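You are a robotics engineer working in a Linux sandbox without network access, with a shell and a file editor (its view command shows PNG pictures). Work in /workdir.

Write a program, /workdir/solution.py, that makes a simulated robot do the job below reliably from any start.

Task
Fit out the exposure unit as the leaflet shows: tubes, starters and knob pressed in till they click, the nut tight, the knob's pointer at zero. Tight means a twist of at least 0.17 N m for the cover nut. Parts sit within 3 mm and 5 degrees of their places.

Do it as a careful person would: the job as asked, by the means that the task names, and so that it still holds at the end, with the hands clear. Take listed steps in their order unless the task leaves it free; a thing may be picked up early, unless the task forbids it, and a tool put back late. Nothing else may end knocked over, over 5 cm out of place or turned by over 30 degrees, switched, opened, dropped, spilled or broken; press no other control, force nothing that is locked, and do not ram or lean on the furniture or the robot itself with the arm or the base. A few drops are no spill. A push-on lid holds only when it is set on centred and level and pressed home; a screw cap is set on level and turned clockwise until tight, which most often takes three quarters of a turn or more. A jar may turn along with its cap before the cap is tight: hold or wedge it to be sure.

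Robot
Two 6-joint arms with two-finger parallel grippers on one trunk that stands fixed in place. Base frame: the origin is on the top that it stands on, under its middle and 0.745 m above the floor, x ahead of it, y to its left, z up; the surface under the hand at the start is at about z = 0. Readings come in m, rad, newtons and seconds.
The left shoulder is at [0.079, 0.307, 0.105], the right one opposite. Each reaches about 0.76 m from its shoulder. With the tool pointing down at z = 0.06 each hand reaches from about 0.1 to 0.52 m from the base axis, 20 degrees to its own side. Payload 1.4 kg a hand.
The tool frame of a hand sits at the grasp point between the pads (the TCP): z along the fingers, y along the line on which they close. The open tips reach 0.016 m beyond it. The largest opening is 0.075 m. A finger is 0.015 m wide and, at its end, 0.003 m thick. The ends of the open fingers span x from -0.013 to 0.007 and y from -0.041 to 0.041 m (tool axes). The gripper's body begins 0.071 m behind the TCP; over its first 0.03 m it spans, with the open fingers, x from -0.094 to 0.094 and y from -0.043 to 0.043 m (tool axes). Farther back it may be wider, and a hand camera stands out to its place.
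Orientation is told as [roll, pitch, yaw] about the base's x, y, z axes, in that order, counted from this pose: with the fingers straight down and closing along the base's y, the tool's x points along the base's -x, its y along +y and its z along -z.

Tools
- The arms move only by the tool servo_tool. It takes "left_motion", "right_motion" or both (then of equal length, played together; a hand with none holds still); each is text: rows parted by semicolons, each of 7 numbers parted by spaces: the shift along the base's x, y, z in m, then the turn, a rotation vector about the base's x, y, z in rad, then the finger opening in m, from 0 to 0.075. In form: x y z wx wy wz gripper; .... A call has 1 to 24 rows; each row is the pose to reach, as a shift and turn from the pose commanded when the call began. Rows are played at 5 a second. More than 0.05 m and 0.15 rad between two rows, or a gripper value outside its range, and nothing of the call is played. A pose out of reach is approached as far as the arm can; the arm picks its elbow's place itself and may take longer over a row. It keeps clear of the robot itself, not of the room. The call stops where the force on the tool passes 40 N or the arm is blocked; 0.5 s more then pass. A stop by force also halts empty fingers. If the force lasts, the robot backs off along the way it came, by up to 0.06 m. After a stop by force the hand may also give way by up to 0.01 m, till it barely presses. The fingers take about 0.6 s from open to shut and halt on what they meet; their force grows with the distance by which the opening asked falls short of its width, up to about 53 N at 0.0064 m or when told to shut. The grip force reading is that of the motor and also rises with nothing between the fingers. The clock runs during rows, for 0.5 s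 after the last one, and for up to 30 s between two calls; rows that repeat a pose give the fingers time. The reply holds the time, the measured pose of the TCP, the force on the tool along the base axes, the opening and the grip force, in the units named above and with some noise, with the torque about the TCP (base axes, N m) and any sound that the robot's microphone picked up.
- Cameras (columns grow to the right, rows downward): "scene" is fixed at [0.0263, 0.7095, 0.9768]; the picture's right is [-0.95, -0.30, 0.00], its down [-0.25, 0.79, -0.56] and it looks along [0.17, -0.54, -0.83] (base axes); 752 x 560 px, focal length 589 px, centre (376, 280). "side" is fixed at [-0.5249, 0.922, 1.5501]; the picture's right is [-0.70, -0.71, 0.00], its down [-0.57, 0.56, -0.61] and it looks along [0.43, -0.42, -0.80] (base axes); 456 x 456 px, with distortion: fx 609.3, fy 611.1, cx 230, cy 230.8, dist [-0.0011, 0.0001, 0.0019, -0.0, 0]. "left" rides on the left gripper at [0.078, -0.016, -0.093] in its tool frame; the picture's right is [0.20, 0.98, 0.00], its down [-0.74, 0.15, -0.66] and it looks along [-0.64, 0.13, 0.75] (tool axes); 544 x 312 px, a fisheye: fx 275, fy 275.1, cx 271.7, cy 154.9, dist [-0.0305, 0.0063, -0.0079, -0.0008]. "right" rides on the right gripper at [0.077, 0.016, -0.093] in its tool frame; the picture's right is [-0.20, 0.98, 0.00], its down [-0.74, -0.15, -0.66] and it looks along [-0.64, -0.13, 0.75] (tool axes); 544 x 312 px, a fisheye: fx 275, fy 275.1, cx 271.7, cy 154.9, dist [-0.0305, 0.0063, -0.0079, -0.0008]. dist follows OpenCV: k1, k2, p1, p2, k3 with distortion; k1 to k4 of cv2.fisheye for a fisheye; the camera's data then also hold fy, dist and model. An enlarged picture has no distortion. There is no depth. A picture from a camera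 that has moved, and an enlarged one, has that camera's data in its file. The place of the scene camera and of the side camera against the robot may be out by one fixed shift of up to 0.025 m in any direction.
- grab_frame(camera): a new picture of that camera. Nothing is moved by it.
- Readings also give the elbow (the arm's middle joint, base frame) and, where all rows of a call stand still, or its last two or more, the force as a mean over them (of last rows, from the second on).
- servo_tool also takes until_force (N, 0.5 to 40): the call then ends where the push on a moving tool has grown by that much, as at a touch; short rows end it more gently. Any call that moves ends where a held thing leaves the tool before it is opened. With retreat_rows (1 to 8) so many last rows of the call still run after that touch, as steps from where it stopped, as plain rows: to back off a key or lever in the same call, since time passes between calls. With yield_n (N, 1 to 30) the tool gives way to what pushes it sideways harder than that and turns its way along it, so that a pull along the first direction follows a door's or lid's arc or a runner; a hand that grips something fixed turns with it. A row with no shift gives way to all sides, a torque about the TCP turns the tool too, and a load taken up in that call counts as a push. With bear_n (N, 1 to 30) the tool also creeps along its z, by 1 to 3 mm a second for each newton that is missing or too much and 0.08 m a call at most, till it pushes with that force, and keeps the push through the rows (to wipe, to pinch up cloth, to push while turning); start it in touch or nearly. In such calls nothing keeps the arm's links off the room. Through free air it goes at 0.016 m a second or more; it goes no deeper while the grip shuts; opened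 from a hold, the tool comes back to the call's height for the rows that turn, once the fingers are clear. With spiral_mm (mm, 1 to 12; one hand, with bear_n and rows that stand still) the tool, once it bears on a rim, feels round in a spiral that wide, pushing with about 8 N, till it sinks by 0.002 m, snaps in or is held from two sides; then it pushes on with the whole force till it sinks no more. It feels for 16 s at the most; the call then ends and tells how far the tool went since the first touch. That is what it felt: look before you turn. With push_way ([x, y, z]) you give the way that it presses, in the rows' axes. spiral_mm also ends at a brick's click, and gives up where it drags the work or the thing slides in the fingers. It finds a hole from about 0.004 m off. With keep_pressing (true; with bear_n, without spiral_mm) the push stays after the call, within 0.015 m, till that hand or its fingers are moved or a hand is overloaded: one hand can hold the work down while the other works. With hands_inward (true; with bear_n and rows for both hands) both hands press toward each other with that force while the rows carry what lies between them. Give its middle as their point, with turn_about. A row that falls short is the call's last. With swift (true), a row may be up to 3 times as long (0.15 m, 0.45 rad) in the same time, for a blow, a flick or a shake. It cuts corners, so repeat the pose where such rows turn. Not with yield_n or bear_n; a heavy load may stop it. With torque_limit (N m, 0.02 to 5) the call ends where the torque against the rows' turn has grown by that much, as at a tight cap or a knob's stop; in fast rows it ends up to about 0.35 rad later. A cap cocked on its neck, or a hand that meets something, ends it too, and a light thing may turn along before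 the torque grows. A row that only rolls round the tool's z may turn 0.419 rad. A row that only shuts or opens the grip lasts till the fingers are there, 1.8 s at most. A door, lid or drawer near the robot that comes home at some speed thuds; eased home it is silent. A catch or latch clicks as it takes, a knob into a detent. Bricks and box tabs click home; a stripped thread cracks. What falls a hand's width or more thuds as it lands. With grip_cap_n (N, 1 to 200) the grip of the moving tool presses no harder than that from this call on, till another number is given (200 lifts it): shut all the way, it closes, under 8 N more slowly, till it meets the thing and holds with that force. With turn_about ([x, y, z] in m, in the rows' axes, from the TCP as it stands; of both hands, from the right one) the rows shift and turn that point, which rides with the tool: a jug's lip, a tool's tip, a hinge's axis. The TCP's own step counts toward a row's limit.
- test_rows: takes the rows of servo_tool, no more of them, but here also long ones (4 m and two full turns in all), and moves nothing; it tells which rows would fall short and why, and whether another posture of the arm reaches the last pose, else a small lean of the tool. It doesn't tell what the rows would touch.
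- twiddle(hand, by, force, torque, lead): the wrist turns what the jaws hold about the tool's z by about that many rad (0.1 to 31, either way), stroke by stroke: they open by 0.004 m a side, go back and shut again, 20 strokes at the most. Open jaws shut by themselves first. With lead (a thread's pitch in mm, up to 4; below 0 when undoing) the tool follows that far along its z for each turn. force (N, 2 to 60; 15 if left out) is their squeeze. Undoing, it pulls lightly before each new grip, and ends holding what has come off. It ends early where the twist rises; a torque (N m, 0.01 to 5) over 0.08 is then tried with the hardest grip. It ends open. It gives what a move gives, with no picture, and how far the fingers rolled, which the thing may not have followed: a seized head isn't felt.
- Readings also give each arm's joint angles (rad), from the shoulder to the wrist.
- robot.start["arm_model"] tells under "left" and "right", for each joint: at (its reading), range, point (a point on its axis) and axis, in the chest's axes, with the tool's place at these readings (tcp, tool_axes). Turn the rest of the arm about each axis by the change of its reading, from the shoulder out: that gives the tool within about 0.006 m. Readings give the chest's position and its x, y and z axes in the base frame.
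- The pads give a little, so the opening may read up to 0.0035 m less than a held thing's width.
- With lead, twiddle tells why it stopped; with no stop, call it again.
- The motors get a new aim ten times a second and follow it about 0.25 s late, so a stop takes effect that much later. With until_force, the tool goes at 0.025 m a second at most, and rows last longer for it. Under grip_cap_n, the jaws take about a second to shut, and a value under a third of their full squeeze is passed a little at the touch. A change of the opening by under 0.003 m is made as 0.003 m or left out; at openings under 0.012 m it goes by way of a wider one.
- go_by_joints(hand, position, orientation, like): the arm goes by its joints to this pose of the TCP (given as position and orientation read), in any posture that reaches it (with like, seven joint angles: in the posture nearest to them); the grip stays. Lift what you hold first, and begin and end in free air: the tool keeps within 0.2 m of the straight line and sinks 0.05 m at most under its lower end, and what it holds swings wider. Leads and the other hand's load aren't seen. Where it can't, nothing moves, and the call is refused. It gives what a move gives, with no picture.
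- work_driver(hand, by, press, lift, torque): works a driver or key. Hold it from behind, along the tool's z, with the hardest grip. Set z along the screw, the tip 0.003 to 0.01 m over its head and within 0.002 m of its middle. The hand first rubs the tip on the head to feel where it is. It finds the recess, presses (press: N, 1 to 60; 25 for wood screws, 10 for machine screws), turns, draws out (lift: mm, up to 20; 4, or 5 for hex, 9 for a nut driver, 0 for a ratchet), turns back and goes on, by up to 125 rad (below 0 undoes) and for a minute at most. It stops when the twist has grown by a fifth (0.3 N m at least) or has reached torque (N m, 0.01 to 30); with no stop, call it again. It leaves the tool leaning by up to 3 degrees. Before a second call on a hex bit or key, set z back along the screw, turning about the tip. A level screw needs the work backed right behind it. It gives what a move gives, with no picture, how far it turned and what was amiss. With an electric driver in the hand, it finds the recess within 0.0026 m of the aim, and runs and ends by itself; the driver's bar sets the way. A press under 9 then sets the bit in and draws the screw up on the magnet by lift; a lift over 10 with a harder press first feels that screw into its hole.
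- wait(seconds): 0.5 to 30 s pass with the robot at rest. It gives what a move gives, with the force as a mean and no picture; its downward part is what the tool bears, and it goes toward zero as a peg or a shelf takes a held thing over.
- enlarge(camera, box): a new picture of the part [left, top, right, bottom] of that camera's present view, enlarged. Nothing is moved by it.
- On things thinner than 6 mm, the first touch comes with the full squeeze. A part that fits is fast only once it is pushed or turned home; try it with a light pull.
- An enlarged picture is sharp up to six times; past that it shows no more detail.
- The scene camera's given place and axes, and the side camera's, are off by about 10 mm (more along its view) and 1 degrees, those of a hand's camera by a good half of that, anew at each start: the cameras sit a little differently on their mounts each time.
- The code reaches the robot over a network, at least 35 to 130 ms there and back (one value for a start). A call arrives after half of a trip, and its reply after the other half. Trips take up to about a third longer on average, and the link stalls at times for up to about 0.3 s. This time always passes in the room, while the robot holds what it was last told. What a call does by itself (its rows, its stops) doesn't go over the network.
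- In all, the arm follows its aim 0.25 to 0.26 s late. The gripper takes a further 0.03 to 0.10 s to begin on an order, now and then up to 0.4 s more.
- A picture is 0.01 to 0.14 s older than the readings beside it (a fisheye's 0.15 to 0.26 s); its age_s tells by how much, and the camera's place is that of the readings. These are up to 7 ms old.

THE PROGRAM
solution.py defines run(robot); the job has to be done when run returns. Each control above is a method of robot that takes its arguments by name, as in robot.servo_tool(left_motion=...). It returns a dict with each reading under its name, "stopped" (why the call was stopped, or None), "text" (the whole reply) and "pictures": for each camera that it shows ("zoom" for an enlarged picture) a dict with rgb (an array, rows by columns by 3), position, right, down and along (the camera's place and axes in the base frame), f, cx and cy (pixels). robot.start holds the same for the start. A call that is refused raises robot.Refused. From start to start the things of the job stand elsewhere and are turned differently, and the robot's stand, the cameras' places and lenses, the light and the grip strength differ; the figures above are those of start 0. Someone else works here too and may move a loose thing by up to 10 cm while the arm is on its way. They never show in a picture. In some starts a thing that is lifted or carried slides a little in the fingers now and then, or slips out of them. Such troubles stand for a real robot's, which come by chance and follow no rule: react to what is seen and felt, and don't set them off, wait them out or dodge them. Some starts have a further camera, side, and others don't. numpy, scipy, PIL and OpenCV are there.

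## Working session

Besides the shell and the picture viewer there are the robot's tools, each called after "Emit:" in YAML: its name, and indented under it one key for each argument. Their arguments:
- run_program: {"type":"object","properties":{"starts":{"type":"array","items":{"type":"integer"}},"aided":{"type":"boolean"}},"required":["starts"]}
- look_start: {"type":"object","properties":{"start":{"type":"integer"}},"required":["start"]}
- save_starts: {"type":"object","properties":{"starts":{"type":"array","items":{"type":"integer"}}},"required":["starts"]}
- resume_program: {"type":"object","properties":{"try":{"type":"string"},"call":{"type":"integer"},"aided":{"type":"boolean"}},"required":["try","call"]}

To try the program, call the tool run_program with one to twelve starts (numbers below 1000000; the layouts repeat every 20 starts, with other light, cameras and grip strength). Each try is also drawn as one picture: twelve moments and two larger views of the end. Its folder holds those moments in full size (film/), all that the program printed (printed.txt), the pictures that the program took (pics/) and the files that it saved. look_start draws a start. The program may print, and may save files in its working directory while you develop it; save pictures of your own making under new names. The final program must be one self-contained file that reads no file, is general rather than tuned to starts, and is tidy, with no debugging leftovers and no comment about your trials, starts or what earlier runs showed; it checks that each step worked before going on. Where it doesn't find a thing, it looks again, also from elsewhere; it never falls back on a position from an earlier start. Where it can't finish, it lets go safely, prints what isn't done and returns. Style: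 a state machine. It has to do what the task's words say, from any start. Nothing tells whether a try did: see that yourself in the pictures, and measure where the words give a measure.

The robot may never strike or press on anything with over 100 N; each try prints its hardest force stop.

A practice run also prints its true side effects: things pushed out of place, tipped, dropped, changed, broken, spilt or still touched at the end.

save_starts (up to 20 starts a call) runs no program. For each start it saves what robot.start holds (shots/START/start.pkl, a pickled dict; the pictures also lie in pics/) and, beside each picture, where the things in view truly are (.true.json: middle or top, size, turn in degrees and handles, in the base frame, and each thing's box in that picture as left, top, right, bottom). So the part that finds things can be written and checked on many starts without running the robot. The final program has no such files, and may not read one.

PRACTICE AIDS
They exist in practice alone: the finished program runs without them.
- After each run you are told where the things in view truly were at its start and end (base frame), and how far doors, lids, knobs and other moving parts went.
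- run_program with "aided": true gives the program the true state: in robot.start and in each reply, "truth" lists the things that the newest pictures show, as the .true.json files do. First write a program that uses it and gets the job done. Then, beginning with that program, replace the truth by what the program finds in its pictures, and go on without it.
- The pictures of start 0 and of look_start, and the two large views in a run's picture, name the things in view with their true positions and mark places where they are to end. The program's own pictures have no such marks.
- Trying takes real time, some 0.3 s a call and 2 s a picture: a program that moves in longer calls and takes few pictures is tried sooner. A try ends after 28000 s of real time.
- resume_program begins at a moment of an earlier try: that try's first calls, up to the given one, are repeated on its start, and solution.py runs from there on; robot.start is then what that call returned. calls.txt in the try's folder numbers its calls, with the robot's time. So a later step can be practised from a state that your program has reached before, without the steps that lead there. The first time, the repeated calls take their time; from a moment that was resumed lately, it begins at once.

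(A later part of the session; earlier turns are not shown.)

```bash
cd /workdir; cat src/g_skills.py
```

```text
# ---------------------------------------------------------------- looking about

KNOWN = np.zeros((6, 6))
SIGHT = unit(np.array([0, -0.25, 1]))
ATTITUDES = combine(spins(24), np.array([pose(R=DOWN @ rot((a * DEG, b * DEG, 0))) for a in range(-30, 31, 15) for b in range(-30, 31, 15)]))
AROUND = np.r_[np.eye(3), -np.eye(3)]
NEAR = 0.42


class Part:
    """A part as far as it is known: its pose, the covariance of that, and its seat once it is in."""

    def __init__(self, kind, T, cov):
        self.kind, self.T, self.cov, self.seat = kind, T, cov, None


class Bench:
    """The two arms and the parts, and the skills to get about and to look."""

    def __init__(self, robot):
        self.robot, self.parts, self.heard = robot, [], []
        self.arms = [Arm(robot, name, self.heard) for name in ("left", "right")]

    def bodies(self, without=None):
        return [(UNIT, pose()), (TUBE_REST, pose()), *[(part.kind.shape, part.T) for part in self.parts if part is not without]]

    def other(self, arm):
        return self.arms[arm is self.arms[0]]

    def terrain(self, arm, without=None):
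        """What this arm has to keep clear of while the other one is parked."""
        other = self.other(arm)
        fixed = [(shape, pose()) for shape in (BOARD, LEAFLET, WALLS)] + [(STAND, arm.base)]
        pieces = [apply(T, P) for shape, T in fixed + self.bodies(without) for P in shape.pieces]
        limbs = (arm_points(other, other.parked)[:, None] + 0.045 * AROUND).reshape(-1, 3)
        return Terrain(pieces + [np.vstack([apply(other.tool_at(other.parked), hand_points(WIDE)[1]), limbs])])

    def travel(self, arm, goal):
        """Takes the arm to these joint angles, with the other one out of the way."""
        for mover, target in ((self.other(arm), self.other(arm).parked), (arm, goal)):
            if not np.abs(mover.links - target).max() < (0.003 if mover is arm else 0.1):
                for links in route(mover, self.terrain(mover, mover.held), target):
                    mover.go(links, 0.12 if mover.held else 0.18)

    def viewpoint(self, arm, target, distance, roll=None):
        """The cost and the joint angles of a pose from which the hand's camera has a free, steep view of the target."""
        tools = np.concatenate([ATTITUDES] * 3)
        reach = distance * np.repeat((1, 0.85, 1.25), len(ATTITUDES))
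        tools[:, :3, 3] = target - np.einsum("nij,nj->ni", tools[:, :3, :3], apply(arm.mount, reach[:, None] * SIGHT))
        terrain, links, eyes = self.terrain(arm), arm.links_for(tools), (tools @ arm.mount)[:, :3, 3]
        cost = rate(arm, terrain, tools, WIDE, 0) + 3 * np.abs(np.log(reach / distance)) - 5 * unit(eyes - target)[:, 2]
        cost += np.interp(terrain.clearance(apply_all(tools, hand_points(WIDE)[0][::9])), (0.02, 0.05), (2, 0), left=np.inf)
        cost += 0.1 * np.abs(links - arm.links).sum(1) + (0 if roll is None else 2 * np.abs(links[:, 5] - roll))
        for k in np.argsort(cost)[:60]:
            free = cast([(UNIT, pose())], eyes[k], unit(target - eyes[k])[None])[0][0] > reach[k] - 0.02
            if np.isfinite(cost[k]) and free:
                return cost[k], links[k]
        return np.inf, None

    def look_at(self, target, distance, arms=None, roll=None):
        """Points a hand's camera at the target; gives that arm, or None if neither can."""
        options = [(*self.viewpoint(arm, np.array(target), distance, roll), arm) for arm in arms or self.arms]
        _, links, arm = min(options, key=lambda option: option[0])
        if links is None:
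            return None
        self.travel(arm, links)
        self.open_wide(arm)
        return arm

    def open_wide(self, arm):
        """Gets the fingers out of the camera's view, if there is room."""
        if arm.opening < WIDE and self.terrain(arm).clearance(apply(arm.tool, hand_points(WIDE)[0])) > 0.007:
            arm.set_fingers(WIDE)

    def see(self, arm, view, shape, T, cov, others, carried=False, alike=0.55, support=0.45):
        """The pose of a shape that is expected at T, or None if the view does not show it there."""
        fit = locate(view, shape, T, arm.doubt(T, cov, carried), others)
        if fit.support < support or fit.points < 12 or likeness(view, shape, fit.T, others)[0] < alike:
            return None
        return arm.learn(view, T, cov, fit, carried)

    def see_fingers(self, arm):
        """Finds out how the camera sits on the hand."""
        view = arm.photo(apply(arm.tool, [(0, side * (arm.width / 2 + 0.012), z) for side in (-1, 1) for z in (-0.03, 0.025)]))
        view.cover = []
        return self.see(arm, view, hand_shape(arm.width, shown=2), arm.tool, KNOWN, [], carried=True, alike=0) is not None

    def see_unit(self, arm, view):
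        held = [(arm.held.kind.shape, arm.tool @ arm.grip)] if arm.held else []
        return self.see(arm, view, UNIT, pose(), KNOWN, self.bodies(arm.held)[1:] + held, alike=0) is not None

    def calibrate(self, arm):
        """Looks at the unit and the fingers from several sides."""
        seen = 0
        for roll, y in ((0, 0), (1.3, -0.08), (-1.3, -0.08), (0.6, 0.05), (-0.6, -0.04)):
            if seen < 3 and self.look_at((0, y, 0.03), 0.24, [arm], roll):
                seen += self.see_unit(arm, arm.photo())
                self.see_fingers(arm)
        if seen < 2:
            raise Trouble(f"the {arm.name} camera does not show the unit")

    def see_part(self, arm, part):
        view = arm.photo(apply(part.T, part.kind.shape.points * (1 + 0.012 / part.kind.radius)))
        T = self.see(arm, view, part.kind.shape, part.T, part.cov, self.bodies(part), support=0.33)
        if T is not None:
            part.T, part.cov = put_right(view, part.kind, T, self.bodies(part)), spread((0.0015, 0.0015, 0.0007), (1, 1, 2))
        return T is not None and part.T[:3, 0] @ T[:3, 0] > 0

    def see_held(self, arm, view):
        """Finds out how the part sits in the fingers: still as it was taken, or slid and swung between the pads."""
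        kind, tool, others = arm.held.kind, arm.tool, self.bodies(arm.held)

        def belief(T, slide, swing):
            about = lever(T[:3, 3] - apply(tool, 0.01 * EZ))
            return about @ spread((slide, 0.0003, slide), (1, swing, 1), tool[:3, :3]) @ about.T

        T = tool @ arm.taken
        cov = belief(T, 0.001, 1.5)
        fit = locate(view, kind.shape, T, arm.doubt(T, cov, True), others)
        if fit.support < 0.8:
            swings = np.linspace(-10, 10, 21) * min(0.0025 / kind.radius, 5 * DEG)
            poses = [tool @ pose(0.01 * EZ, rot(swing * EY)) @ pose(-0.01 * EZ) @ arm.taken for swing in swings]
            for _, start in search(view, kind.shape, poses, grid(0.014, 0.001, tool[:3, 0], tool[:3, 2]), 3, others, keep=3):
                wide = belief(start, 0.003, 4)
                slid = Fit([view], kind.shape, start, arm.doubt(start, wide, True), others, widths=(5, 3, 1.5, 1))
                if slid.support > max(fit.support + 0.08, 0.4) and likeness(view, kind.shape, slid.T, others)[0] > 0.55:
                    T, cov, fit, arm.taken = start, wide, slid, inv(tool) @ slid.T
        seen = fit.support > 0.25
        if seen:
            T = arm.learn(view, T, cov, fit, carried=True)
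            arm.grip = inv(arm.tool) @ T
            if kind is not COVER:
                slide = inv(T) @ put_right(view, kind, T, others)
                arm.grip, arm.taken = arm.grip @ slide, arm.taken @ slide
        return seen

    def see_pointer(self, arm, knob):
        """The angle by which the seated knob's pointer is off zero."""
        if self.see_unit(arm, arm.photo()) and self.see_part(arm, knob):
            T, view = pose(knob.T[:3, 3], yaw=yaw_of(knob.T)), arm.photo(apply(knob.T, 0.025 * AROUND))
            fit = Fit([view], Shape([POINTER]), T, spread((0.001, 0.001, 0.0001), (0.1, 0.1, 8)),
                      [(Shape(rounds=[KNOB_BODY]), T)], widths=(5, 3, 1.5, 1), spacing=3)
            if fit.support > 0.5:
                return yaw_of(fit.T)
        raise Trouble("the knob's pointer does not show")

    def missing(self):
        return [kind for kind in KINDS if sum(part.kind is kind for part in self.parts) < len(kind.seats)]

    def known(self, kind, place, within=0.016):
        return any(norm(place - part.T[:len(place), 3]) < within for part in self.parts if part.kind is kind)

    def note(self, arm, view, kind, fit):
        """Adds a part that was found, unless it is known already."""
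        T, cov = settled(kind, fit.T, view.T[:3, 3], self.terrain(arm))
        fresh = on_table(T[:3, 3]) and not self.known(kind, T[:3, 3], 0.014)
        if fresh:
            self.parts.append(Part(kind, put_right(view, kind, T, self.bodies()), cov))
        return fresh

    def scan_for_large(self, arm, view, kind, level, sure):
        """Notes the parts of a large kind that are well in sight; gives the places of those that are not."""
        doubtful = []
        while kind in self.missing() and len(doubtful) < 2:
            known = [(part.kind.shape, part.T) for part in self.parts if part.seat is None or part.kind is kind]
            view.blank_out([(LEAFLET, pose()), (STAND, arm.base), *known, *doubtful] + [(UNIT, pose())] * (level == 0))
            fit = find_large(view, kind, level, self.bodies())
            if fit is None:
                break
            if fit.shown < sure or norm(fit.T[:3, 3] - view.T[:3, 3]) > NEAR:
                doubtful.append((kind.shape, fit.T))
            elif not self.note(arm, view, kind, fit):
                break
        return [T[:2, 3] for _, T in doubtful]

    def scan_for_small(self, arm, view, kind):
        """Notes the parts of a small kind that a closer picture confirms; gives the places of the other likely spots."""
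        view.blank_out([(LEAFLET, pose()), (STAND, arm.base), *[(part.kind.shape, part.T) for part in self.parts if part.kind.mark]])
        eye, leads = view.T[:3, 3], []
        for uv in spots(view, kind.mark, 2.5e-5, 1.5e-3)[:6]:
            ray = view.rays(uv)
            level = max(eye[2] + ray[2] * cast([*self.bodies(), (BOARD, pose())], eye, ray[None])[0][0], TABLE)
            place = view.on_level(uv, level + 0.014)
            if kind in self.missing() and on_table(place) and not self.known(kind, place):
                closer = norm(place - eye) < NEAR and arm.photo(place + 0.036 * AROUND)
                fit = closer and find_small(closer, kind, place, level, self.bodies())
                if fit:
                    self.note(arm, closer, kind, fit)
                else:
                    leads.append(place[:2])
        return leads

    def scan(self, arm, levels, sure):
        """Looks for the missing parts from where the arm is; gives the places that deserve a closer look."""
        view, leads = arm.photo(), []
        for kind in reversed(self.missing()):
            if kind.mark:
                leads += [(kind, place) for place in self.scan_for_small(arm, view, kind)]
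            else:
                leads += [(kind, place) for level in levels for place in self.scan_for_large(arm, view, kind, level, sure)]
        return leads


# ---------------------------------------------------------------- handling

TIGHT = 0.33  # N m as read; the wrist's friction makes up about 0.06 of it
BORE, DIP = ((20, 13, 7), -0.0024, 0.011, 0.004), 0.008
LIGHT = 25  # N; a grip that slips before it can do harm


class Hands(Bench):
    """The skills to take parts and to fit them."""

    def grasp(self, part, move, trusting):
        """Comes down on the part, aiming by eye on the way, and shuts the fingers on it."""
        arm, kind = move.arm, part.kind

        def tool(height):
            return raised(kind.nearest(part.T, move.start) @ move.grip, height)

        self.travel(arm, arm.links_for(tool(0.05)))
        self.open_wide(arm)
        for height in (0.02, 0.0):
            if not self.see_part(arm, part) and not trusting:
                raise Trouble(f"the {kind.name} is not where it was")
            if height:
                arm.set_fingers(move.width + SPARE)
            arm.slide(tool(height))
        arm.home_in(tool(0), apply(tool(0), EZ * 0.01), np.array([0.0013, 0.0013, 0.001, 0.03, 0.03, 0.03]))
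        off = gap(inv(tool(0)) @ arm.tool, pose()) * (1, 0, 1, 0, 1, 0)
        self.pinch(arm, kind, move.width)
        arm.held, arm.grip = part, inv(move.grip @ pose(off[:3], rot(off[3:])))
        arm.taken = arm.grip

    @staticmethod
    def pinch(arm, kind, width, squeeze=200):
        arm.set_fingers(0, squeeze)
        if not -0.004 < arm.width - width < 0.003:
            raise Trouble(f"the fingers missed the {kind.name}")

    def check_hold(self, arm, move, points=np.zeros((0, 3))):
        """Makes sure that the part is still held, and how; the picture takes in the points as well."""
        kind = arm.held.kind
        view = arm.photo(np.vstack([apply(arm.tool @ arm.grip, kind.shape.points * (1 + 0.008 / kind.radius)), points]))
        if len(points):
            self.see_unit(arm, view)
        if arm.width < move.width - 0.004 or not self.see_held(arm, view) and kind.weight < 1:
            raise Trouble(f"the {kind.name} has slipped in the fingers")

    def let_go(self, arm):
        """Opens the hand and lifts it clear."""
        part, arm.held = arm.held, None
        if part:
            part.T, part.cov = arm.tool @ arm.grip, spread((0.003, 0.003, 0.002), 4)
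        arm.bear()
        arm.relax()
        arm.set_fingers(min(arm.width + SPARE, WIDE) if arm.opening == 0 else arm.opening)
        arm.go(lifted(arm, arm.links, 0.045), 0.06)

    def put_down(self, arm, T):
        part, kind = arm.held, arm.held.kind
        self.travel(arm, arm.links_for(raised(T, 0.03) @ inv(arm.grip)))
        self.see_held(arm, arm.photo(apply(arm.tool @ arm.grip, kind.shape.points * 1.4)))
        T = kind.nearest(T, arm.tool @ arm.grip)
        arm.slide(raised(T, 0.006) @ inv(arm.grip))
        arm.grope([raised(T, -0.002) @ inv(arm.grip)])
        self.let_go(arm)
        R = turn_onto(T[:3, 2], EZ) @ T[:3, :3] if T[2, 2] > 0.8 else T[:3, :3]
        part.T = kind.resting(R, *part.T[:2, 3], apply(T, kind.shape.points)[:, 2].min())
        part.cov = spread((0.004, 0.004, 0.0007), (1, 1, 4))

    def put_away(self, arm, origin):
        """Puts the held part back where it came from, or else on free ground, or else straight down."""
        kind, terrain = arm.held.kind, self.terrain(arm, arm.held)
        sites, cost = rest_sites(terrain, kind, 3000)
        sites, cost = combine(np.array([origin, *sites]), kind.turns), np.repeat([-5, *cost], len(kind.turns))
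        cost = cost + rate(arm, terrain, sites @ inv(arm.grip), arm.width + SPARE, 0.03)
        cost += 4 * norm(sites[:, :3, 3] - arm.tool[:3, 3], axis=1)
        arm.bear()
        try:
            if np.isfinite(cost.min()):
                return self.put_down(arm, sites[cost.argmin()])
        except Trouble as trouble:
            print(f"Setback: {trouble}.")
        if arm.held and arm.width > 0.002:
            below = np.vstack([apply(arm.grip, kind.cloud), *hand_points(arm.width)])
            arm.go(lifted(arm, arm.links, -max(terrain.headroom(apply(arm.tool, below), [0])[0], 0)), 0.04)
        self.let_go(arm)

    def offset(self, arm, seat):
        """How far the held part is from its seat."""
        now = arm.tool @ arm.grip
        return gap(now, arm.held.kind.nearest(seat, now))

    def past_rims(self, arm, seat):
        """The poses by which one side of the held part dips past each rim and slides to the wall, and the other follows."""
        kind, poses = arm.held.kind, []
        extent = np.abs(kind.shape.points @ seat[:3, :3].T).max(0)
        for height, axes, dip, leeway in kind.guides:
            side = axes * np.where(apply(arm.tool, arm.grip[:3, 3]) > arm.tool[:3, 3], 1, -1)
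            tilt = np.cross(EZ, side * dip / extent)
            steps = [(height + dip * axes.sum() + 0.003, -leeway, tilt), (height, -leeway, tilt), (height, leeway + 0.002, tilt),
                     (max(height - dip, kind.drop), leeway + 0.002, 0 * tilt)]
            poses += [moved(seat, z * EZ + shift * side, turn) for z, shift, turn in steps]
        return poses

    def into_round(self, arm, seat, whim):
        """The poses by which the held part, leaning, hooks the rim of a round fit, slides till that centres it, and rights itself."""
        kind, terrain, options = arm.held.kind, self.terrain(arm, arm.held), []
        foot = pose(kind.shape.lo[2] * EZ)
        leans, before, past, deep = ((12, 7, 0), -0.003, 0.006, 0.003) if kind.peg else BORE
        for way, most in itertools.product(spins(12)[:, :3, 0], leans):
            lean = min(most * DEG, DIP / (kind.shape.points @ seat[:3, :3].T @ way).max())
            tilt, onward = lean * np.cross(EZ, way), way if kind.peg else -way
            steps = [(0.005, before, tilt), (-deep, before, tilt), (-deep - 0.0005, past, tilt), (-deep - 0.0015, 0.6 * past, 0 * tilt),
                     (-0.007, 0.001, 0 * tilt)]
            poses = np.array([moved(seat @ foot, (kind.entry + z) * EZ + shift * onward, turn) for z, shift, turn in steps]) @ inv(foot)
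            cost = rate(arm, terrain, poses[:3] @ inv(arm.grip), arm.width, 0).max()
            options.append((min(cost, 50) - 25 * lean + whim * CHANCE.random(), list(poses)))
        return min(options, key=lambda option: option[0])[1]

    def insert(self, move, whim):
        """Lowers the held part into its seat; gives the height at which it came to rest."""
        arm, kind = move.arm, move.arm.held.kind
        seat = raised(move.end, -kind.drop)
        corners = (apply(seat, kind.shape.points)[::7, None] + 0.025 * AROUND).reshape(-1, 3)
        self.travel(arm, arm.links_for(raised(seat, kind.lift) @ inv(arm.grip)))
        self.see_unit(arm, arm.photo())
        self.check_hold(arm, move, corners)
        seat = kind.nearest(seat, arm.tool @ arm.grip)
        poses = self.past_rims(arm, seat) if kind.guides else self.into_round(arm, seat, whim)
        arm.slide(poses[0] @ inv(arm.grip))
        self.check_hold(arm, move, corners)
        if not kind.guides:
            turn = 0.0008 / max(kind.radius, 0.02)
            tolerance = np.array([0.001, 0.001, 0.002, 2 * turn, 2 * turn, 0.1 if kind.round else turn])
            arm.home_in(poses[0] @ inv(arm.grip), apply(poses[0], kind.shape.lo[2] * EZ), tolerance)
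        arm.grope([T @ inv(arm.grip) for T in [*poses[1:], raised(seat, kind.drop - 0.0015)]])
        if kind.home < self.offset(arm, seat)[2] < kind.entry - 0.003:
            self.jiggle(arm, seat)
        for each in self.arms:
            each.allow_for_drift()
        return self.offset(arm, seat)[2]

    def jiggle(self, arm, seat):
        """Works a part that hangs on an edge round in a small circle."""
        kind = arm.held.kind
        turn = min(0.002 / kind.radius, 2 * DEG)
        ring = [moved(seat, (0.003 * np.cos(a), 0.003 * np.sin(a), kind.drop), turn * np.sin(2.5 * a) * EZ) for a in np.linspace(0, 4 * np.pi, 17)]
        arm.grope([T @ inv(arm.grip) for T in [*ring, raised(seat, kind.drop - 0.0015)]])

    def clicked(self):
        """Whether a catch has been heard to take, and not to let go again."""
        catches = [sound for sound in self.heard if sound in ("snap", "click", "pop")]
        return bool(catches) and catches[-1] != "pop"

    def press_home(self, arm):
        """Presses the held part down until it clicks, and a little more."""
        for force in (12, 18, 23, 28, 32):
            done = self.clicked()
            arm.push(force)
            if done and force > 15:
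                break
        arm.push(0)

    def turning_arc(self, part, seat):
        """The arm and its tool poses, five degrees apart, for the best clockwise stroke round a part in its seat."""
        options, round_about = [], combine(seat[None], spins(72)[::-1])
        for arm in self.arms:
            terrain = self.terrain(arm, part)
            for tilt in TILTS[2:-2]:
                tools = round_about @ grips([0.004 * EZ], EY, -EZ, [tilt], 0.006)[0]
                cost = rate(arm, terrain, tools, part.kind.widths[0] + SPARE, 0.02)
                for first, count in itertools.product(range(72), (7, 13, 19, 25, 31)):
                    k = (first + np.arange(count)) % 72
                    options.append((cost[k].max() + cost[k].mean() + abs(tilt) / 16 + 60 / count, arm, tools[k]))
        cost, arm, tools = min(options, key=lambda option: option[0])
        if not np.isfinite(cost):
            raise Trouble(f"no way was found to turn the {part.kind.name}")
        return arm, tools

    def come_round(self, arm, part, tool):
        """Brings the open fingers down on either side of a seated round part."""
        self.travel(arm, arm.links_for(raised(tool, 0.03)))
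        arm.set_fingers(part.kind.widths[0] + SPARE)
        self.see_unit(arm, arm.photo())
        arm.slide(tool)
        arm.home_in(tool, apply(tool, EZ * 0.01), np.array([0.0015, 0.0015, 0.002, 0.03, 0.03, 0.05]))

    def run_down(self, arm, tools):
        """One stroke on the nut with a light grip, and the way back; tells whether the nut has begun to bite."""
        self.pinch(arm, NUT, NUT.widths[0], LIGHT)
        arm.follow(arm.links_for(raised(tools[1:], -0.002)), free=False)
        bites = arm.twist > 0.115
        arm.set_fingers(NUT.widths[0] + SPARE, LIGHT)
        arm.follow(arm.links_for(tools[::-1]))
        return bites

    def pull_tight(self, arm, tools):
        """Turns the nut step by step with the hardest grip; tells whether the twist has shown it to be tight."""
        self.pinch(arm, NUT, NUT.widths[0])
        links, twists = arm.links_for(tools), [0.0]
        for before, after in zip(links, links[1:]):
            arm.follow([after], free=False, start=before)
            twists.append(arm.twist)
            if min(twists[-2:]) > TIGHT:
                return True
        arm.set_fingers(NUT.widths[0] + SPARE)
        arm.follow(links[::-1])
        return False
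```

```bash
cd /workdir; cat src/e_arm.py src/f_plan.py
```

```text
# ---------------------------------------------------------------- the arms

WIDE = 0.075


class Trouble(Exception):
    """A step did not go as it should."""


class Arm:
    """An arm with its hand camera. It learns from pictures where the tool truly is, and works round the friction.

    A link's true angle is its reading, plus an offset, a sag under weight, a give under the motor's push and a
    local rest. A Kalman filter estimates these along with the arm's foot and the camera's mount."""

    BAND = np.array([0.0072, 0.018, 0.017, 0.015, 0.0145, 0.0135])
    RIPPLE = np.array([0.0012, 0.0025, 0.0025, 0.002, 0.0018, 0.002])
    STIFFNESS = np.array([80, 80, 80, 10, 10, 10])
    LOCAL = np.array([0.001, 0.001, 0.001, 0.0025, 0.002, 0.004])

    def __init__(self, robot, name, heard):
        self.robot, self.name, self.side, self.heard = robot, name, 1 if name == "left" else -1, heard
        self.linkage = Linkage(robot.start["arm_model"][name], np.array(robot.start["chest position"]), self.side)
        self.base, self.mount = pose(), self.linkage.mirror * MOUNT @ np.diag([self.side, self.side, 1, 1])
        self.terms = np.array([np.zeros(6), (0, 0.001, 0.001, 0.013, 0.018, 0), (0.45, 0, 0, 0.12, 0.25, 0.05), np.zeros(6)])
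        doubt = [np.full(6, 0.035), (0, 0.001, 0.002, 0.01, 0.01, 0), (0.12, 0.03, 0.03, 0.1, 0.1, 0.1), self.LOCAL,
                 (0.02, 0.02, 0.006, 0.012, 0.012, 0.03), (0.0045, 0.0045, 0.0045, 0.01, 0.01, 0.01)]
        self.cov = np.diag(np.concatenate(doubt) ** 2)
        self.lens = View(robot.start["pictures"][name])
        self.read(robot.start)
        self.aim, self.opening, self.squeeze = self.q.copy(), WIDE, 200
        self.held = self.grip = self.taken = None
        self.load, self.brace = np.zeros(6), np.zeros(6)
        self.parked = self.linkage.inverse(pose((0.24, 0.3 * self.side, 0.17), rot(-0.3 * EY) @ DOWN))
        self.parked[0] = -0.8 if name == "left" else 0
        self.gains = self.white_balance()

    # where the tool is

    def read(self, reply):
        R = Rotation.from_euler("xyz", reply[self.name + "_orientation"]).as_matrix() @ DOWN
        self.q = self.linkage.inverse(pose(reply[self.name + "_position"], R))
        self.width = reply[self.name + "_grip_width"]
        self.force, self.twist = np.array(reply[self.name + "_wrist_force"]), reply[self.name + "_wrist_torque"][2]

    def factors(self, q, lag):
        return np.ones(6), self.linkage.weight_torques(q, *self.load.reshape(2, 3)), -np.clip(lag, -1.5 * self.BAND, 1.5 * self.BAND), np.ones(6)

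    def bias(self, q, lag=0.0):
        return sum(term * factor for term, factor in zip(self.terms, self.factors(q, lag)))

    @property
    def links(self):
        return self.q + self.bias(self.q, self.aim - self.q)

    def tool_at(self, links):
        return self.base @ self.linkage.forward(links)

    def links_for(self, T):
        return self.linkage.inverse(inv(self.base) @ T)

    def room(self, links):
        return self.linkage.room(links - self.bias(links))

    @property
    def tool(self):
        return self.tool_at(self.links)

    def jacobian(self, point):
        places, axes = self.linkage.joints(self.links)
        axes = axes @ self.base[:3, :3].T
        return np.c_[np.cross(axes, point - apply(self.base, places)), axes].T

    # looking

    def white_balance(self):
        """The colour gains that make the fingers look grey."""
        self.lens.T = self.tool @ self.mount
        uv = self.lens.lattice(3).reshape(-1, 2)
        depth = cast([(hand_shape(self.width), self.tool)], self.lens.T[:3, 3], self.lens.rays(uv))[0]
        colours = self.lens.rgb[self.lens.pixels(uv[np.isfinite(depth)])]
        grey = colours[colours.sum(1) <= np.percentile(colours.sum(1), 70)].mean(0) + 1
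        return grey.mean() / grey

    def photo(self, points=None):
        """A picture from the hand's camera: the whole view, or enlarged about some points."""
        self.lens.T = self.tool @ self.mount
        if points is None:
            reply = self.robot.grab_frame(camera=self.name)
        else:
            uv = np.clip(self.lens.project(points), 0, self.lens.size)
            size = int(np.clip(np.ptp(uv, axis=0).max() + 30, 130, self.lens.size[1]))
            corner = np.clip((uv.min(0) + uv.max(0) - size) / 2, 0, self.lens.size - size).astype(int)
            box = [int(value) for value in (*corner, *(corner + size))]
            reply = self.robot.enlarge(camera=self.name, box=box)
        self.listen(reply)
        view = View(reply["pictures"][self.name if points is None else "zoom"], self.gains)
        view.T, view.cover = self.lens.T, [(hand_shape(self.width, slack=0.001), self.tool)]
        return view

    def influence(self, point, carried):
        """How the filter's errors move the place at which something seems to be."""
        J, R = self.jacobian(point), np.kron(np.eye(2), self.tool[:3, :3])
        arm = [J * factor for factor in self.factors(self.q, self.aim - self.q)] + [lever(point - self.base[:3, 3])]
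        return -np.c_[np.hstack(arm) * (not carried), lever(point - (self.tool @ self.mount)[:3, 3]) @ R]

    def doubt(self, T, cov, carried=False):
        """The covariance of the pose at which a thing will show, if its own is cov."""
        G = self.influence(T[:3, 3], carried)
        return cov + G @ self.cov @ G.T + 1e-12 * np.eye(6)

    def learn(self, view, T, cov, fit, carried=False):
        """Shares what a fit found out between the filter and the thing expected at T; gives the thing's pose."""
        S, tool = self.doubt(T, cov, carried), self.tool
        gain = self.cov @ self.influence(T[:3, 3], carried).T @ inv(S)
        step, own = gain @ gap(fit.T, T), cov @ inv(S) @ gap(fit.T, T)
        self.cov = self.cov - gain @ (S - fit.cov) @ gain.T
        self.terms = self.terms + step[:24].reshape(4, 6)
        self.base, self.mount = moved(self.base, step[24:27], step[27:30]), moved(self.mount, step[30:33], step[33:])
        T, seen = moved(T, own[:3], own[3:]), inv(view.T) @ fit.T
        if carried:
            T = self.tool @ self.mount @ seen
        else:
            self.base = T @ inv(self.tool @ self.mount @ seen) @ self.base
        view.T = self.tool @ self.mount
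        view.cover = [(shape, self.tool @ inv(tool) @ at) for shape, at in view.cover]
        return T

    def allow_for_drift(self):
        """Widens the doubt about the unit's place, as it may slide when it is touched."""
        self.cov[24:30, 24:30] += lever(self.base[:3, 3]) @ spread((0.001, 0.001, 0), (0, 0, 0.4)) @ lever(self.base[:3, 3]).T

    # moving

    def listen(self, reply):
        self.heard += re.findall(r"snap|click|pop|thud|crack", reply["text"].partition("heard:")[2].partition("\n")[0])

    def call(self, control, **arguments):
        before, reply = self.q, getattr(self.robot, control)(**arguments)
        self.read(reply)
        self.listen(reply)
        keep = np.ones(36)
        keep[18:24] = np.exp(-np.abs(self.q - before).sum() / 0.6)
        self.terms[3] *= keep[18]
        self.cov *= np.outer(keep, keep)
        self.cov[18:24, 18:24] += np.diag((1 - keep[18] ** 2) * self.LOCAL ** 2)
        return reply

    def bracing(self, aims):
        return -self.linkage.weight_torques(aims, *self.load.reshape(2, 3), own=0) / self.STIFFNESS

    def play(self, aims, rest=2, **options):
        """Commands these joint angles row by row, braced against the load; raises Trouble if the robot stops."""
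        fade = np.r_[np.linspace(1, 0, len(aims) + 1)[1:], np.zeros(rest)]
        aims = np.array([*aims, *[aims[-1]] * rest])
        braces = self.bracing(aims) + fade[:, None] * (self.brace - self.bracing(self.aim))
        for part in np.split(np.arange(len(aims)), range(24, len(aims), 24)):
            start = self.linkage.forward(self.aim + self.brace)
            rows = [(*gap(T, start), self.opening) for T in self.linkage.forward(aims[part] + braces[part])]
            text = "; ".join(" ".join(f"{value:.5f}" for value in row) for row in rows)
            reply = self.call("servo_tool", **{self.name + "_motion": text}, **options)
            self.aim, self.brace = aims[part[-1]].copy(), braces[part[-1]]
            if reply["stopped"]:
                self.aim, self.brace = self.q.copy(), np.zeros(6)
                raise Trouble(f"the {self.name} arm was stopped: {reply['stopped']}")
        return reply

    def bear(self, push=0.0):
        """Sets the load that the next rows brace against: the held part's weight, less a downward push (N) on it."""
        weight, point = (self.held.kind.weight, self.grip[:3, 3]) if self.held else (0.0, TIP * EZ)
        self.load = np.r_[(push - weight) * EZ, point * (1, self.side, 1)]

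    def push(self, force):
        """Bears straight down with this force (N), on something that keeps the tool where it is."""
        before, flex = self.load[2], self.bias(self.q)
        self.bear(force)
        rows = 2 + int(abs(self.load[2] - before) / 3.5)
        return self.play(np.linspace(self.aim, self.aim + flex - self.bias(self.q), rows)[1:])

    def relax(self):
        """Takes all strain out of the joints."""
        self.play(self.paced([self.aim, self.q], 0.1))

    def paced(self, path, speed):
        """The joint path cut into rows that move the tool at about this speed (m/s)."""
        path = np.array(path)
        fine = np.concatenate([np.linspace(a, b, 12)[1:] for a, b in zip(path, path[1:])])
        T = self.linkage.forward(np.vstack([path[:1], fine]))
        turns = Rotation.from_matrix(T[1:, :3, :3] @ np.swapaxes(T[:-1, :3, :3], 1, 2)).magnitude()
        effort = np.r_[0, np.cumsum(np.maximum(norm(np.diff(T[:, :3, 3], axis=0), axis=1), turns / 3)) + 1e-9]
        count = int(np.ceil(effort[-1] / (speed / 5)))
        steps = np.r_[0.5, np.ones(count - 1), 0.5, 0.25] if count > 1 else np.ones(1)
        marks = steps.cumsum() / steps.sum() * effort[-1]
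        return np.stack([np.interp(marks, effort, column) for column in np.vstack([path[:1], fine]).T], 1)

    def follow(self, rows, free=True, start=None):
        """Takes the links from where they are, or were last sent, through these angles, leading each joint by its friction."""
        at, aim, aims = self.links if start is None else start, self.aim.copy(), []
        way, run = np.where(np.abs(self.aim - self.q) > 0.6 * self.BAND, np.sign(self.aim - self.q), 0), np.zeros(6)
        for links in rows:
            go = np.abs(links - at) > 0.0012
            turn = go & (np.sign(links - at) != way)
            way = np.where(go, np.sign(links - at), way)
            led = links - self.bias(links, way * self.BAND) + way * self.BAND
            run = np.where(turn, 0, run) + go * np.abs(links - at)
            onward = aim + (links - at) - (self.bias(links) - self.bias(at))
            aim = np.where(turn | (go & (run > 0.05)), led, np.where(go, onward, aim))
            at = np.where(go, links, at)
            aims.append(aim)
        reply = self.play(self.paced([self.aim, *aims], 0.2) if self.jumps(aims) else aims, rest=3)
        self.aim += 0.6 * free * (run > 0.025) * np.clip(self.q + way * self.BAND - self.aim, -0.008, 0.008)
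        return reply

    def go(self, links, speed=0.17):
        return self.follow(self.paced([self.links, links], speed))

    def jumps(self, aims):
        T = self.linkage.forward(np.array([self.aim, *aims]))
        steps = np.array([gap(b, a) for a, b in zip(T, T[1:])])
        return max(norm(steps[:, :3], axis=1).max() / 0.047, norm(steps[:, 3:], axis=1).max() / 0.14) > 1

    def line(self, T):
        """The joint path on which the tool goes straight to T."""
        now = self.tool
        step = gap(T, now)
        path = self.links_for(np.array([moved(now, k * step[:3], k * step[3:]) for k in np.linspace(0, 1, 5)[1:]]))
        if self.room(path).min() < min(0, self.room(self.links) - 0.01):
            raise Trouble(f"the {self.name} arm cannot reach there")
        return path

    def slide(self, T, speed=0.06):
        sinking = T[2, 3] < self.tool[2, 3]
        self.follow(self.paced([self.links, *self.line(T)], speed))
        if sinking and self.tool[2, 3] > T[2, 3] + 0.009:
            raise Trouble(f"something is under the {self.name} hand")

    def grope(self, poses):
        """Goes slowly through poses that may lie a little inside what the held part touches."""
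        path = [self.links, *self.links_for(np.array(poses))]
        if self.room(np.array(path[1:])).min() < -0.02:
            raise Trouble(f"the {self.name} arm cannot reach there")
        return self.follow(np.vstack([np.vstack([self.paced([a, b], 0.018), b]) for a, b in zip(path, path[1:])]), free=False)

    def home_in(self, T, point, tolerance):
        """Nudges single joints until the tool is at T, within tolerances taken at the point."""
        choices, pressed = np.array(list(itertools.product((False, True), repeat=6))), 0.0
        for _ in range(4):
            error = lever(point - T[:3, 3]) @ gap(T, self.tool) / tolerance
            pressed -= error[2] * tolerance[2]
            if max(norm(error[:2]), abs(error[2]), norm(error[3:5]), abs(error[5])) < 1:
                return
            if pressed > 0.014:
                raise Trouble(f"something is under the {self.name} hand")
            J, lag = self.jacobian(point) / tolerance[:, None], self.aim - self.q
            steps = np.linalg.pinv(J * choices[:, None], 1e-6) @ error
            turning = steps * lag < 0.6 * self.BAND * np.abs(steps)
            scatter = choices * self.RIPPLE * np.where(turning, 1.0, 0.6)
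            cost = ((steps @ J.T - error) ** 2).sum(1) + scatter ** 2 @ (J ** 2).sum(0)
            best = 1 + cost[1:].argmin()
            way = np.sign(steps[best])
            led = steps[best] + (0.85 * way * self.BAND - lag) * (1 + self.terms[2]) * turning[best]
            self.play(self.paced([self.aim, self.aim + led * choices[best]], 0.1))

    def set_fingers(self, opening, squeeze=200):
        cap = {} if squeeze == self.squeeze else {"grip_cap_n": squeeze}
        self.opening, self.squeeze = opening, squeeze
        return self.play([self.aim], rest=2, **cap)
# ---------------------------------------------------------------- planning

SPARE = 0.012
CHANCE = np.random.default_rng(2)


class Terrain:
    """Height maps of all that stands on the table, grown sideways by several margins."""

    CELL, CORNER, SIZE = 0.002, np.array([-0.7, -0.9]), (600, 950)
    MARGINS = (0.002, 0.004, 0.008, 0.014, 0.024, 0.05)

    def __init__(self, pieces):
        top, self.maps, reached = np.full(self.SIZE, TABLE, np.float32), {}, 0
        for P in sorted(pieces, key=lambda P: P[:, 2].max()):
            corners = np.rint((P[:, :2] - self.CORNER) / self.CELL).astype(np.int32)
            cv2.fillConvexPoly(top, cv2.convexHull(corners[:, ::-1].copy()), float(P[:, 2].max()))
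        for margin in (0, *self.MARGINS):
            ticks = np.arange(-round((margin - reached) / self.CELL), round((margin - reached) / self.CELL) + 1)
            top = cv2.dilate(top, (np.hypot(*np.meshgrid(ticks, ticks)) <= ticks[-1] + 0.45).astype(np.uint8))
            self.maps[margin], reached = top.ravel(), margin

    def cells(self, P):
        i, j = np.moveaxis(np.rint((P[..., :2] - self.CORNER) / self.CELL).astype(int), -1, 0)
        return np.clip(i, 0, self.SIZE[0] - 1) * self.SIZE[1] + np.clip(j, 0, self.SIZE[1] - 1)

    def headroom(self, P, margins):
        """For each margin, the least height of the points over the map grown by it."""
        cells = self.cells(P)
        return np.array([(P[..., 2] - self.maps[margin][cells]).min(-1) for margin in margins])

    def clearance(self, P):
        """About how near the points come to anything, up to the widest margin."""
        return np.minimum(self.headroom(P, self.MARGINS).T, self.MARGINS).max(-1)


def arm_points(arm, links):
    """Points along the middle of the forearm and the wrist."""
    places = apply(arm.base, arm.linkage.joints(links)[0])
    return np.concatenate([np.linspace(places[..., k, :], places[..., k + 1, :], 5, axis=-2) for k in (2, 3)], -2)


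def rate(arm, terrain, tools, opening, lift):
    """What it costs to work at each of the tool poses: infinite where it is out of reach or blocked."""
    if len(tools) > 20000:
        return np.concatenate([rate(arm, terrain, half, opening, lift) for half in np.array_split(tools, 2)])
    links = arm.links_for(tools)
    room = np.minimum(arm.room(links), arm.room(arm.links_for(raised(tools, lift))))
    cost = np.where(room > 0.05, 3 * np.exp(-np.abs(room) / 0.12) + 1.2 * (1 + tools[:, 2, 2]), np.inf)
    usable, (fingers, body) = np.flatnonzero(np.isfinite(cost)), hand_points(opening)
    for k in np.array_split(usable, 1 + len(usable) // 1500):
        cost[k] += np.interp(terrain.clearance(apply_all(tools[k], body)), (0.004, 0.008, 0.014, 0.024), (4, 1.5, 0.5, 0), left=np.inf)
        cost[k] += np.where(terrain.clearance(arm_points(arm, links[k])) < 0.05, np.inf, 0)
        k = k[np.isfinite(cost[k])]
        blocked = terrain.headroom(apply_all(tools[k], fingers), (0, 0.002, 0.004, 0.008)) < 0.001
        cost[k] += np.where(blocked[0], np.inf, (4, 1, 0.3) @ blocked[1:])
    return cost


def rate_grips(arm, terrain, kind, sites, lift):
    """The cost of each grip (columns) at each of the part's poses (rows)."""
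    cost = np.zeros((len(sites), len(kind.grips)))
    for width in np.unique(kind.widths):
        chosen = kind.widths == width
        cost[:, chosen] = rate(arm, terrain, combine(sites, kind.grips[chosen]), width + SPARE, lift).reshape(len(sites), -1)
    return cost


def rest_sites(terrain, kind, count):
    """Poses in which the part can be put down on free ground, and what it costs to let go of it in each."""
    attitudes = [(LYING if kind is TUBE else np.eye(3), 0.0)]
    if kind in (STARTER, NUT):
        attitudes += [(LYING, 0.0), *[(rot(EY * lean * DEG), (lean / 12) ** 2) for lean in (7, 14, 20)]]
    samples = CHANCE.uniform((-0.3, -0.5, 0), (0.25, 0.45, 2 * np.pi), (5 * count, 3))
    chosen = CHANCE.integers(len(attitudes), size=len(samples))
    lying = np.array([kind.resting(R, 0, 0, 0) for R, _ in attitudes])[chosen]
    sites = np.array([pose((x, y, 0), yaw=yaw) for x, y, yaw in samples]) @ lying
    around = terrain.maps[0][terrain.cells(sites[:, None, :2, 3] + 0.025 * spins(8)[:, :2, 0])]
    level = terrain.maps[0.004][terrain.cells(apply_all(sites, kind.cloud))].max(1)
    sites[:, 2, 3] += level
    uneven = around.min(1) < level
    crowded = terrain.headroom(apply_all(sites, kind.cloud), (0.008, 0.014, 0.024)) < -0.001
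    free = (level <= 0) & ~crowded[0] & (~uneven | (kind.weight > 1))
    costs = np.array([cost for _, cost in attitudes])[chosen] + 0.5 * crowded.sum(0) + uneven
    return sites[free][:count], costs[free][:count]


class Move:
    """One pick and one place: which arm takes the part with which grip, and where it puts it."""

    REGRASP = 5.0

    def __init__(self, arms, terrains, kind, T, seats, whim=0.0):
        """Plans the first move of the cheapest way from the pose T to one of the seats; whim varies the grip."""
        starts, goals = T @ kind.turns, raised(combine(np.array(seats), kind.turns), kind.drop)
        leaning = np.arccos(np.clip(-(goals[0] @ kind.grips)[:, 2, 2], -1, 1)) > kind.lean
        off_centre = 12 * norm(kind.grips[:, :3, 3] * (1, 1, kind is TUBE), axis=1) * (kind.radius > 0.05)

        def costs(sites, lift):
            return np.stack([rate_grips(arm, terrain, kind, sites, lift) for arm, terrain in zip(arms, terrains)], 1)

        taking = costs(starts, 0.05) + off_centre + whim * CHANCE.random((len(arms), len(kind.grips)))
        sites, putting = goals, costs(goals, kind.lift) + np.where(leaning, np.inf, 0)
        if (taking.min(0) + putting.min(0)).min() > self.REGRASP + 1:
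            rests, release = rest_sites(terrains[0], kind, 150000 // len(kind.grips))
            release += 2 * norm(rests[:, :3, 3] - T[:3, 3], axis=1)
            there = costs(rests, 0.05)
            for _ in range(2):
                onward = (there + putting.min(0)).min((1, 2)) + release + self.REGRASP
                putting = np.vstack([putting[:len(goals)], there + onward[:, None, None]])
            sites = np.vstack([goals, rests])
        total = taking.min(0) + putting.min(0)
        a, g = np.unravel_index(total.argmin(), total.shape)
        self.cost, self.arm, self.width, site = total[a, g], arms[a], kind.widths[g], putting[:, a, g].argmin()
        self.start, self.grip, self.end = starts[taking[:, a, g].argmin()], kind.grips[g], sites[site]
        self.seat = seats[site // len(kind.turns)] if site < len(goals) else None


def lifted(arm, links, height):
    """The joint angles with the tool that much higher, leaning outward as far as the arm needs."""
    T, across = raised(arm.tool_at(links), height), arm.linkage.joints(links)[1][1] @ arm.base[:3, :3].T
    options = arm.links_for(np.array([moved(T, turn=-lean * DEG * across) for lean in (0, 8, 16, 24, 32, 40)]))
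    return next(iter(options[arm.room(options) > 0.05]), links)


def route(arm, terrain, goal):
    """The joint angles by way of which the arm gets to the goal, low and with the hand and its load clear of all."""
    if not arm.room(goal) > -0.02:
        raise Trouble(f"the {arm.name} arm cannot reach there")
    fingers, body = hand_points(arm.width)
    cloud = np.vstack([fingers[::3], body, *([apply(arm.grip, arm.held.kind.cloud)] if arm.held else [])])

    def leg(a, b, upright=False):
        """The cost of going from a to b; straight up from a, it only has to get no nearer to things than it is."""
        links = np.linspace(a, b, 2 + int(np.abs(b - a).sum() / 0.05))
        P = apply_all(arm.tool_at(links), cloud)
        clear = np.minimum(terrain.clearance(P), terrain.clearance(arm_points(arm, links)) - 0.026)
        worst = clear.min() + upright * max(0.024 - clear[0], 0)
        length = norm(np.diff(P, axis=0), axis=2).mean(1).sum()
        risk = np.interp(worst, (0.0039, 0.008, 0.014, 0.024), (4, 0.8, 0.2, 0), left=np.inf)
        return (length + 0.05) * (1 + 3 * P[..., 2].mean() * bool(arm.held)) + risk

    def rises(links):
        steps = [lifted(arm, links, height) for height in (0.015, 0.03, 0.05, 0.08, 0.12)]
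        return [(0.0, [links]), *[(leg(links, up, True), [links, up]) for up in steps if up is not links]]

    starts, ends = rises(arm.links), rises(goal)
    ways = [(c + leg(a[-1], b[-1]) + d, a + b[::-1]) for (c, a), (d, b) in itertools.product(starts, ends)]
    direct = norm(gap(arm.tool_at(goal), arm.tool)[:3]) + 0.1 * np.abs(goal - arm.links).sum()
    for count in (60, 200) if min(cost for cost, _ in ways) > 2 * direct + 0.3 else ():
        between = arm.tool_at(arm.links + CHANCE.uniform(0.1, 0.9, (6 * count, 1)) * (goal - arm.links))
        nudges = CHANCE.normal((0, 0, 0.04, 0, 0, 0), (0.06, 0.06, 0.03, 0.1, 0.1, 0.25), (6 * count, 6))
        vias = arm.links_for(np.array([moved(T, nudge[:3], nudge[3:]) for T, nudge in zip(between, nudges)]))
        vias = vias[arm.room(vias) > 0.03]
        for via in vias[terrain.clearance(apply_all(arm.tool_at(vias), cloud)) > 0.013][:count]:
            (c, a), (d, b) = (min(((cost + leg(way[-1], via), way) for cost, way in side), key=lambda entry: entry[0])
                              for side in (starts, ends))
            ways.append((c + d, a + [via] + b[::-1]))
        if min(cost for cost, _ in ways) < 3:
            break
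    cost, way = min(ways, key=lambda entry: entry[0])
    if not np.isfinite(cost):
        raise Trouble(f"the {arm.name} arm has no free way")
    return way[1:]
```

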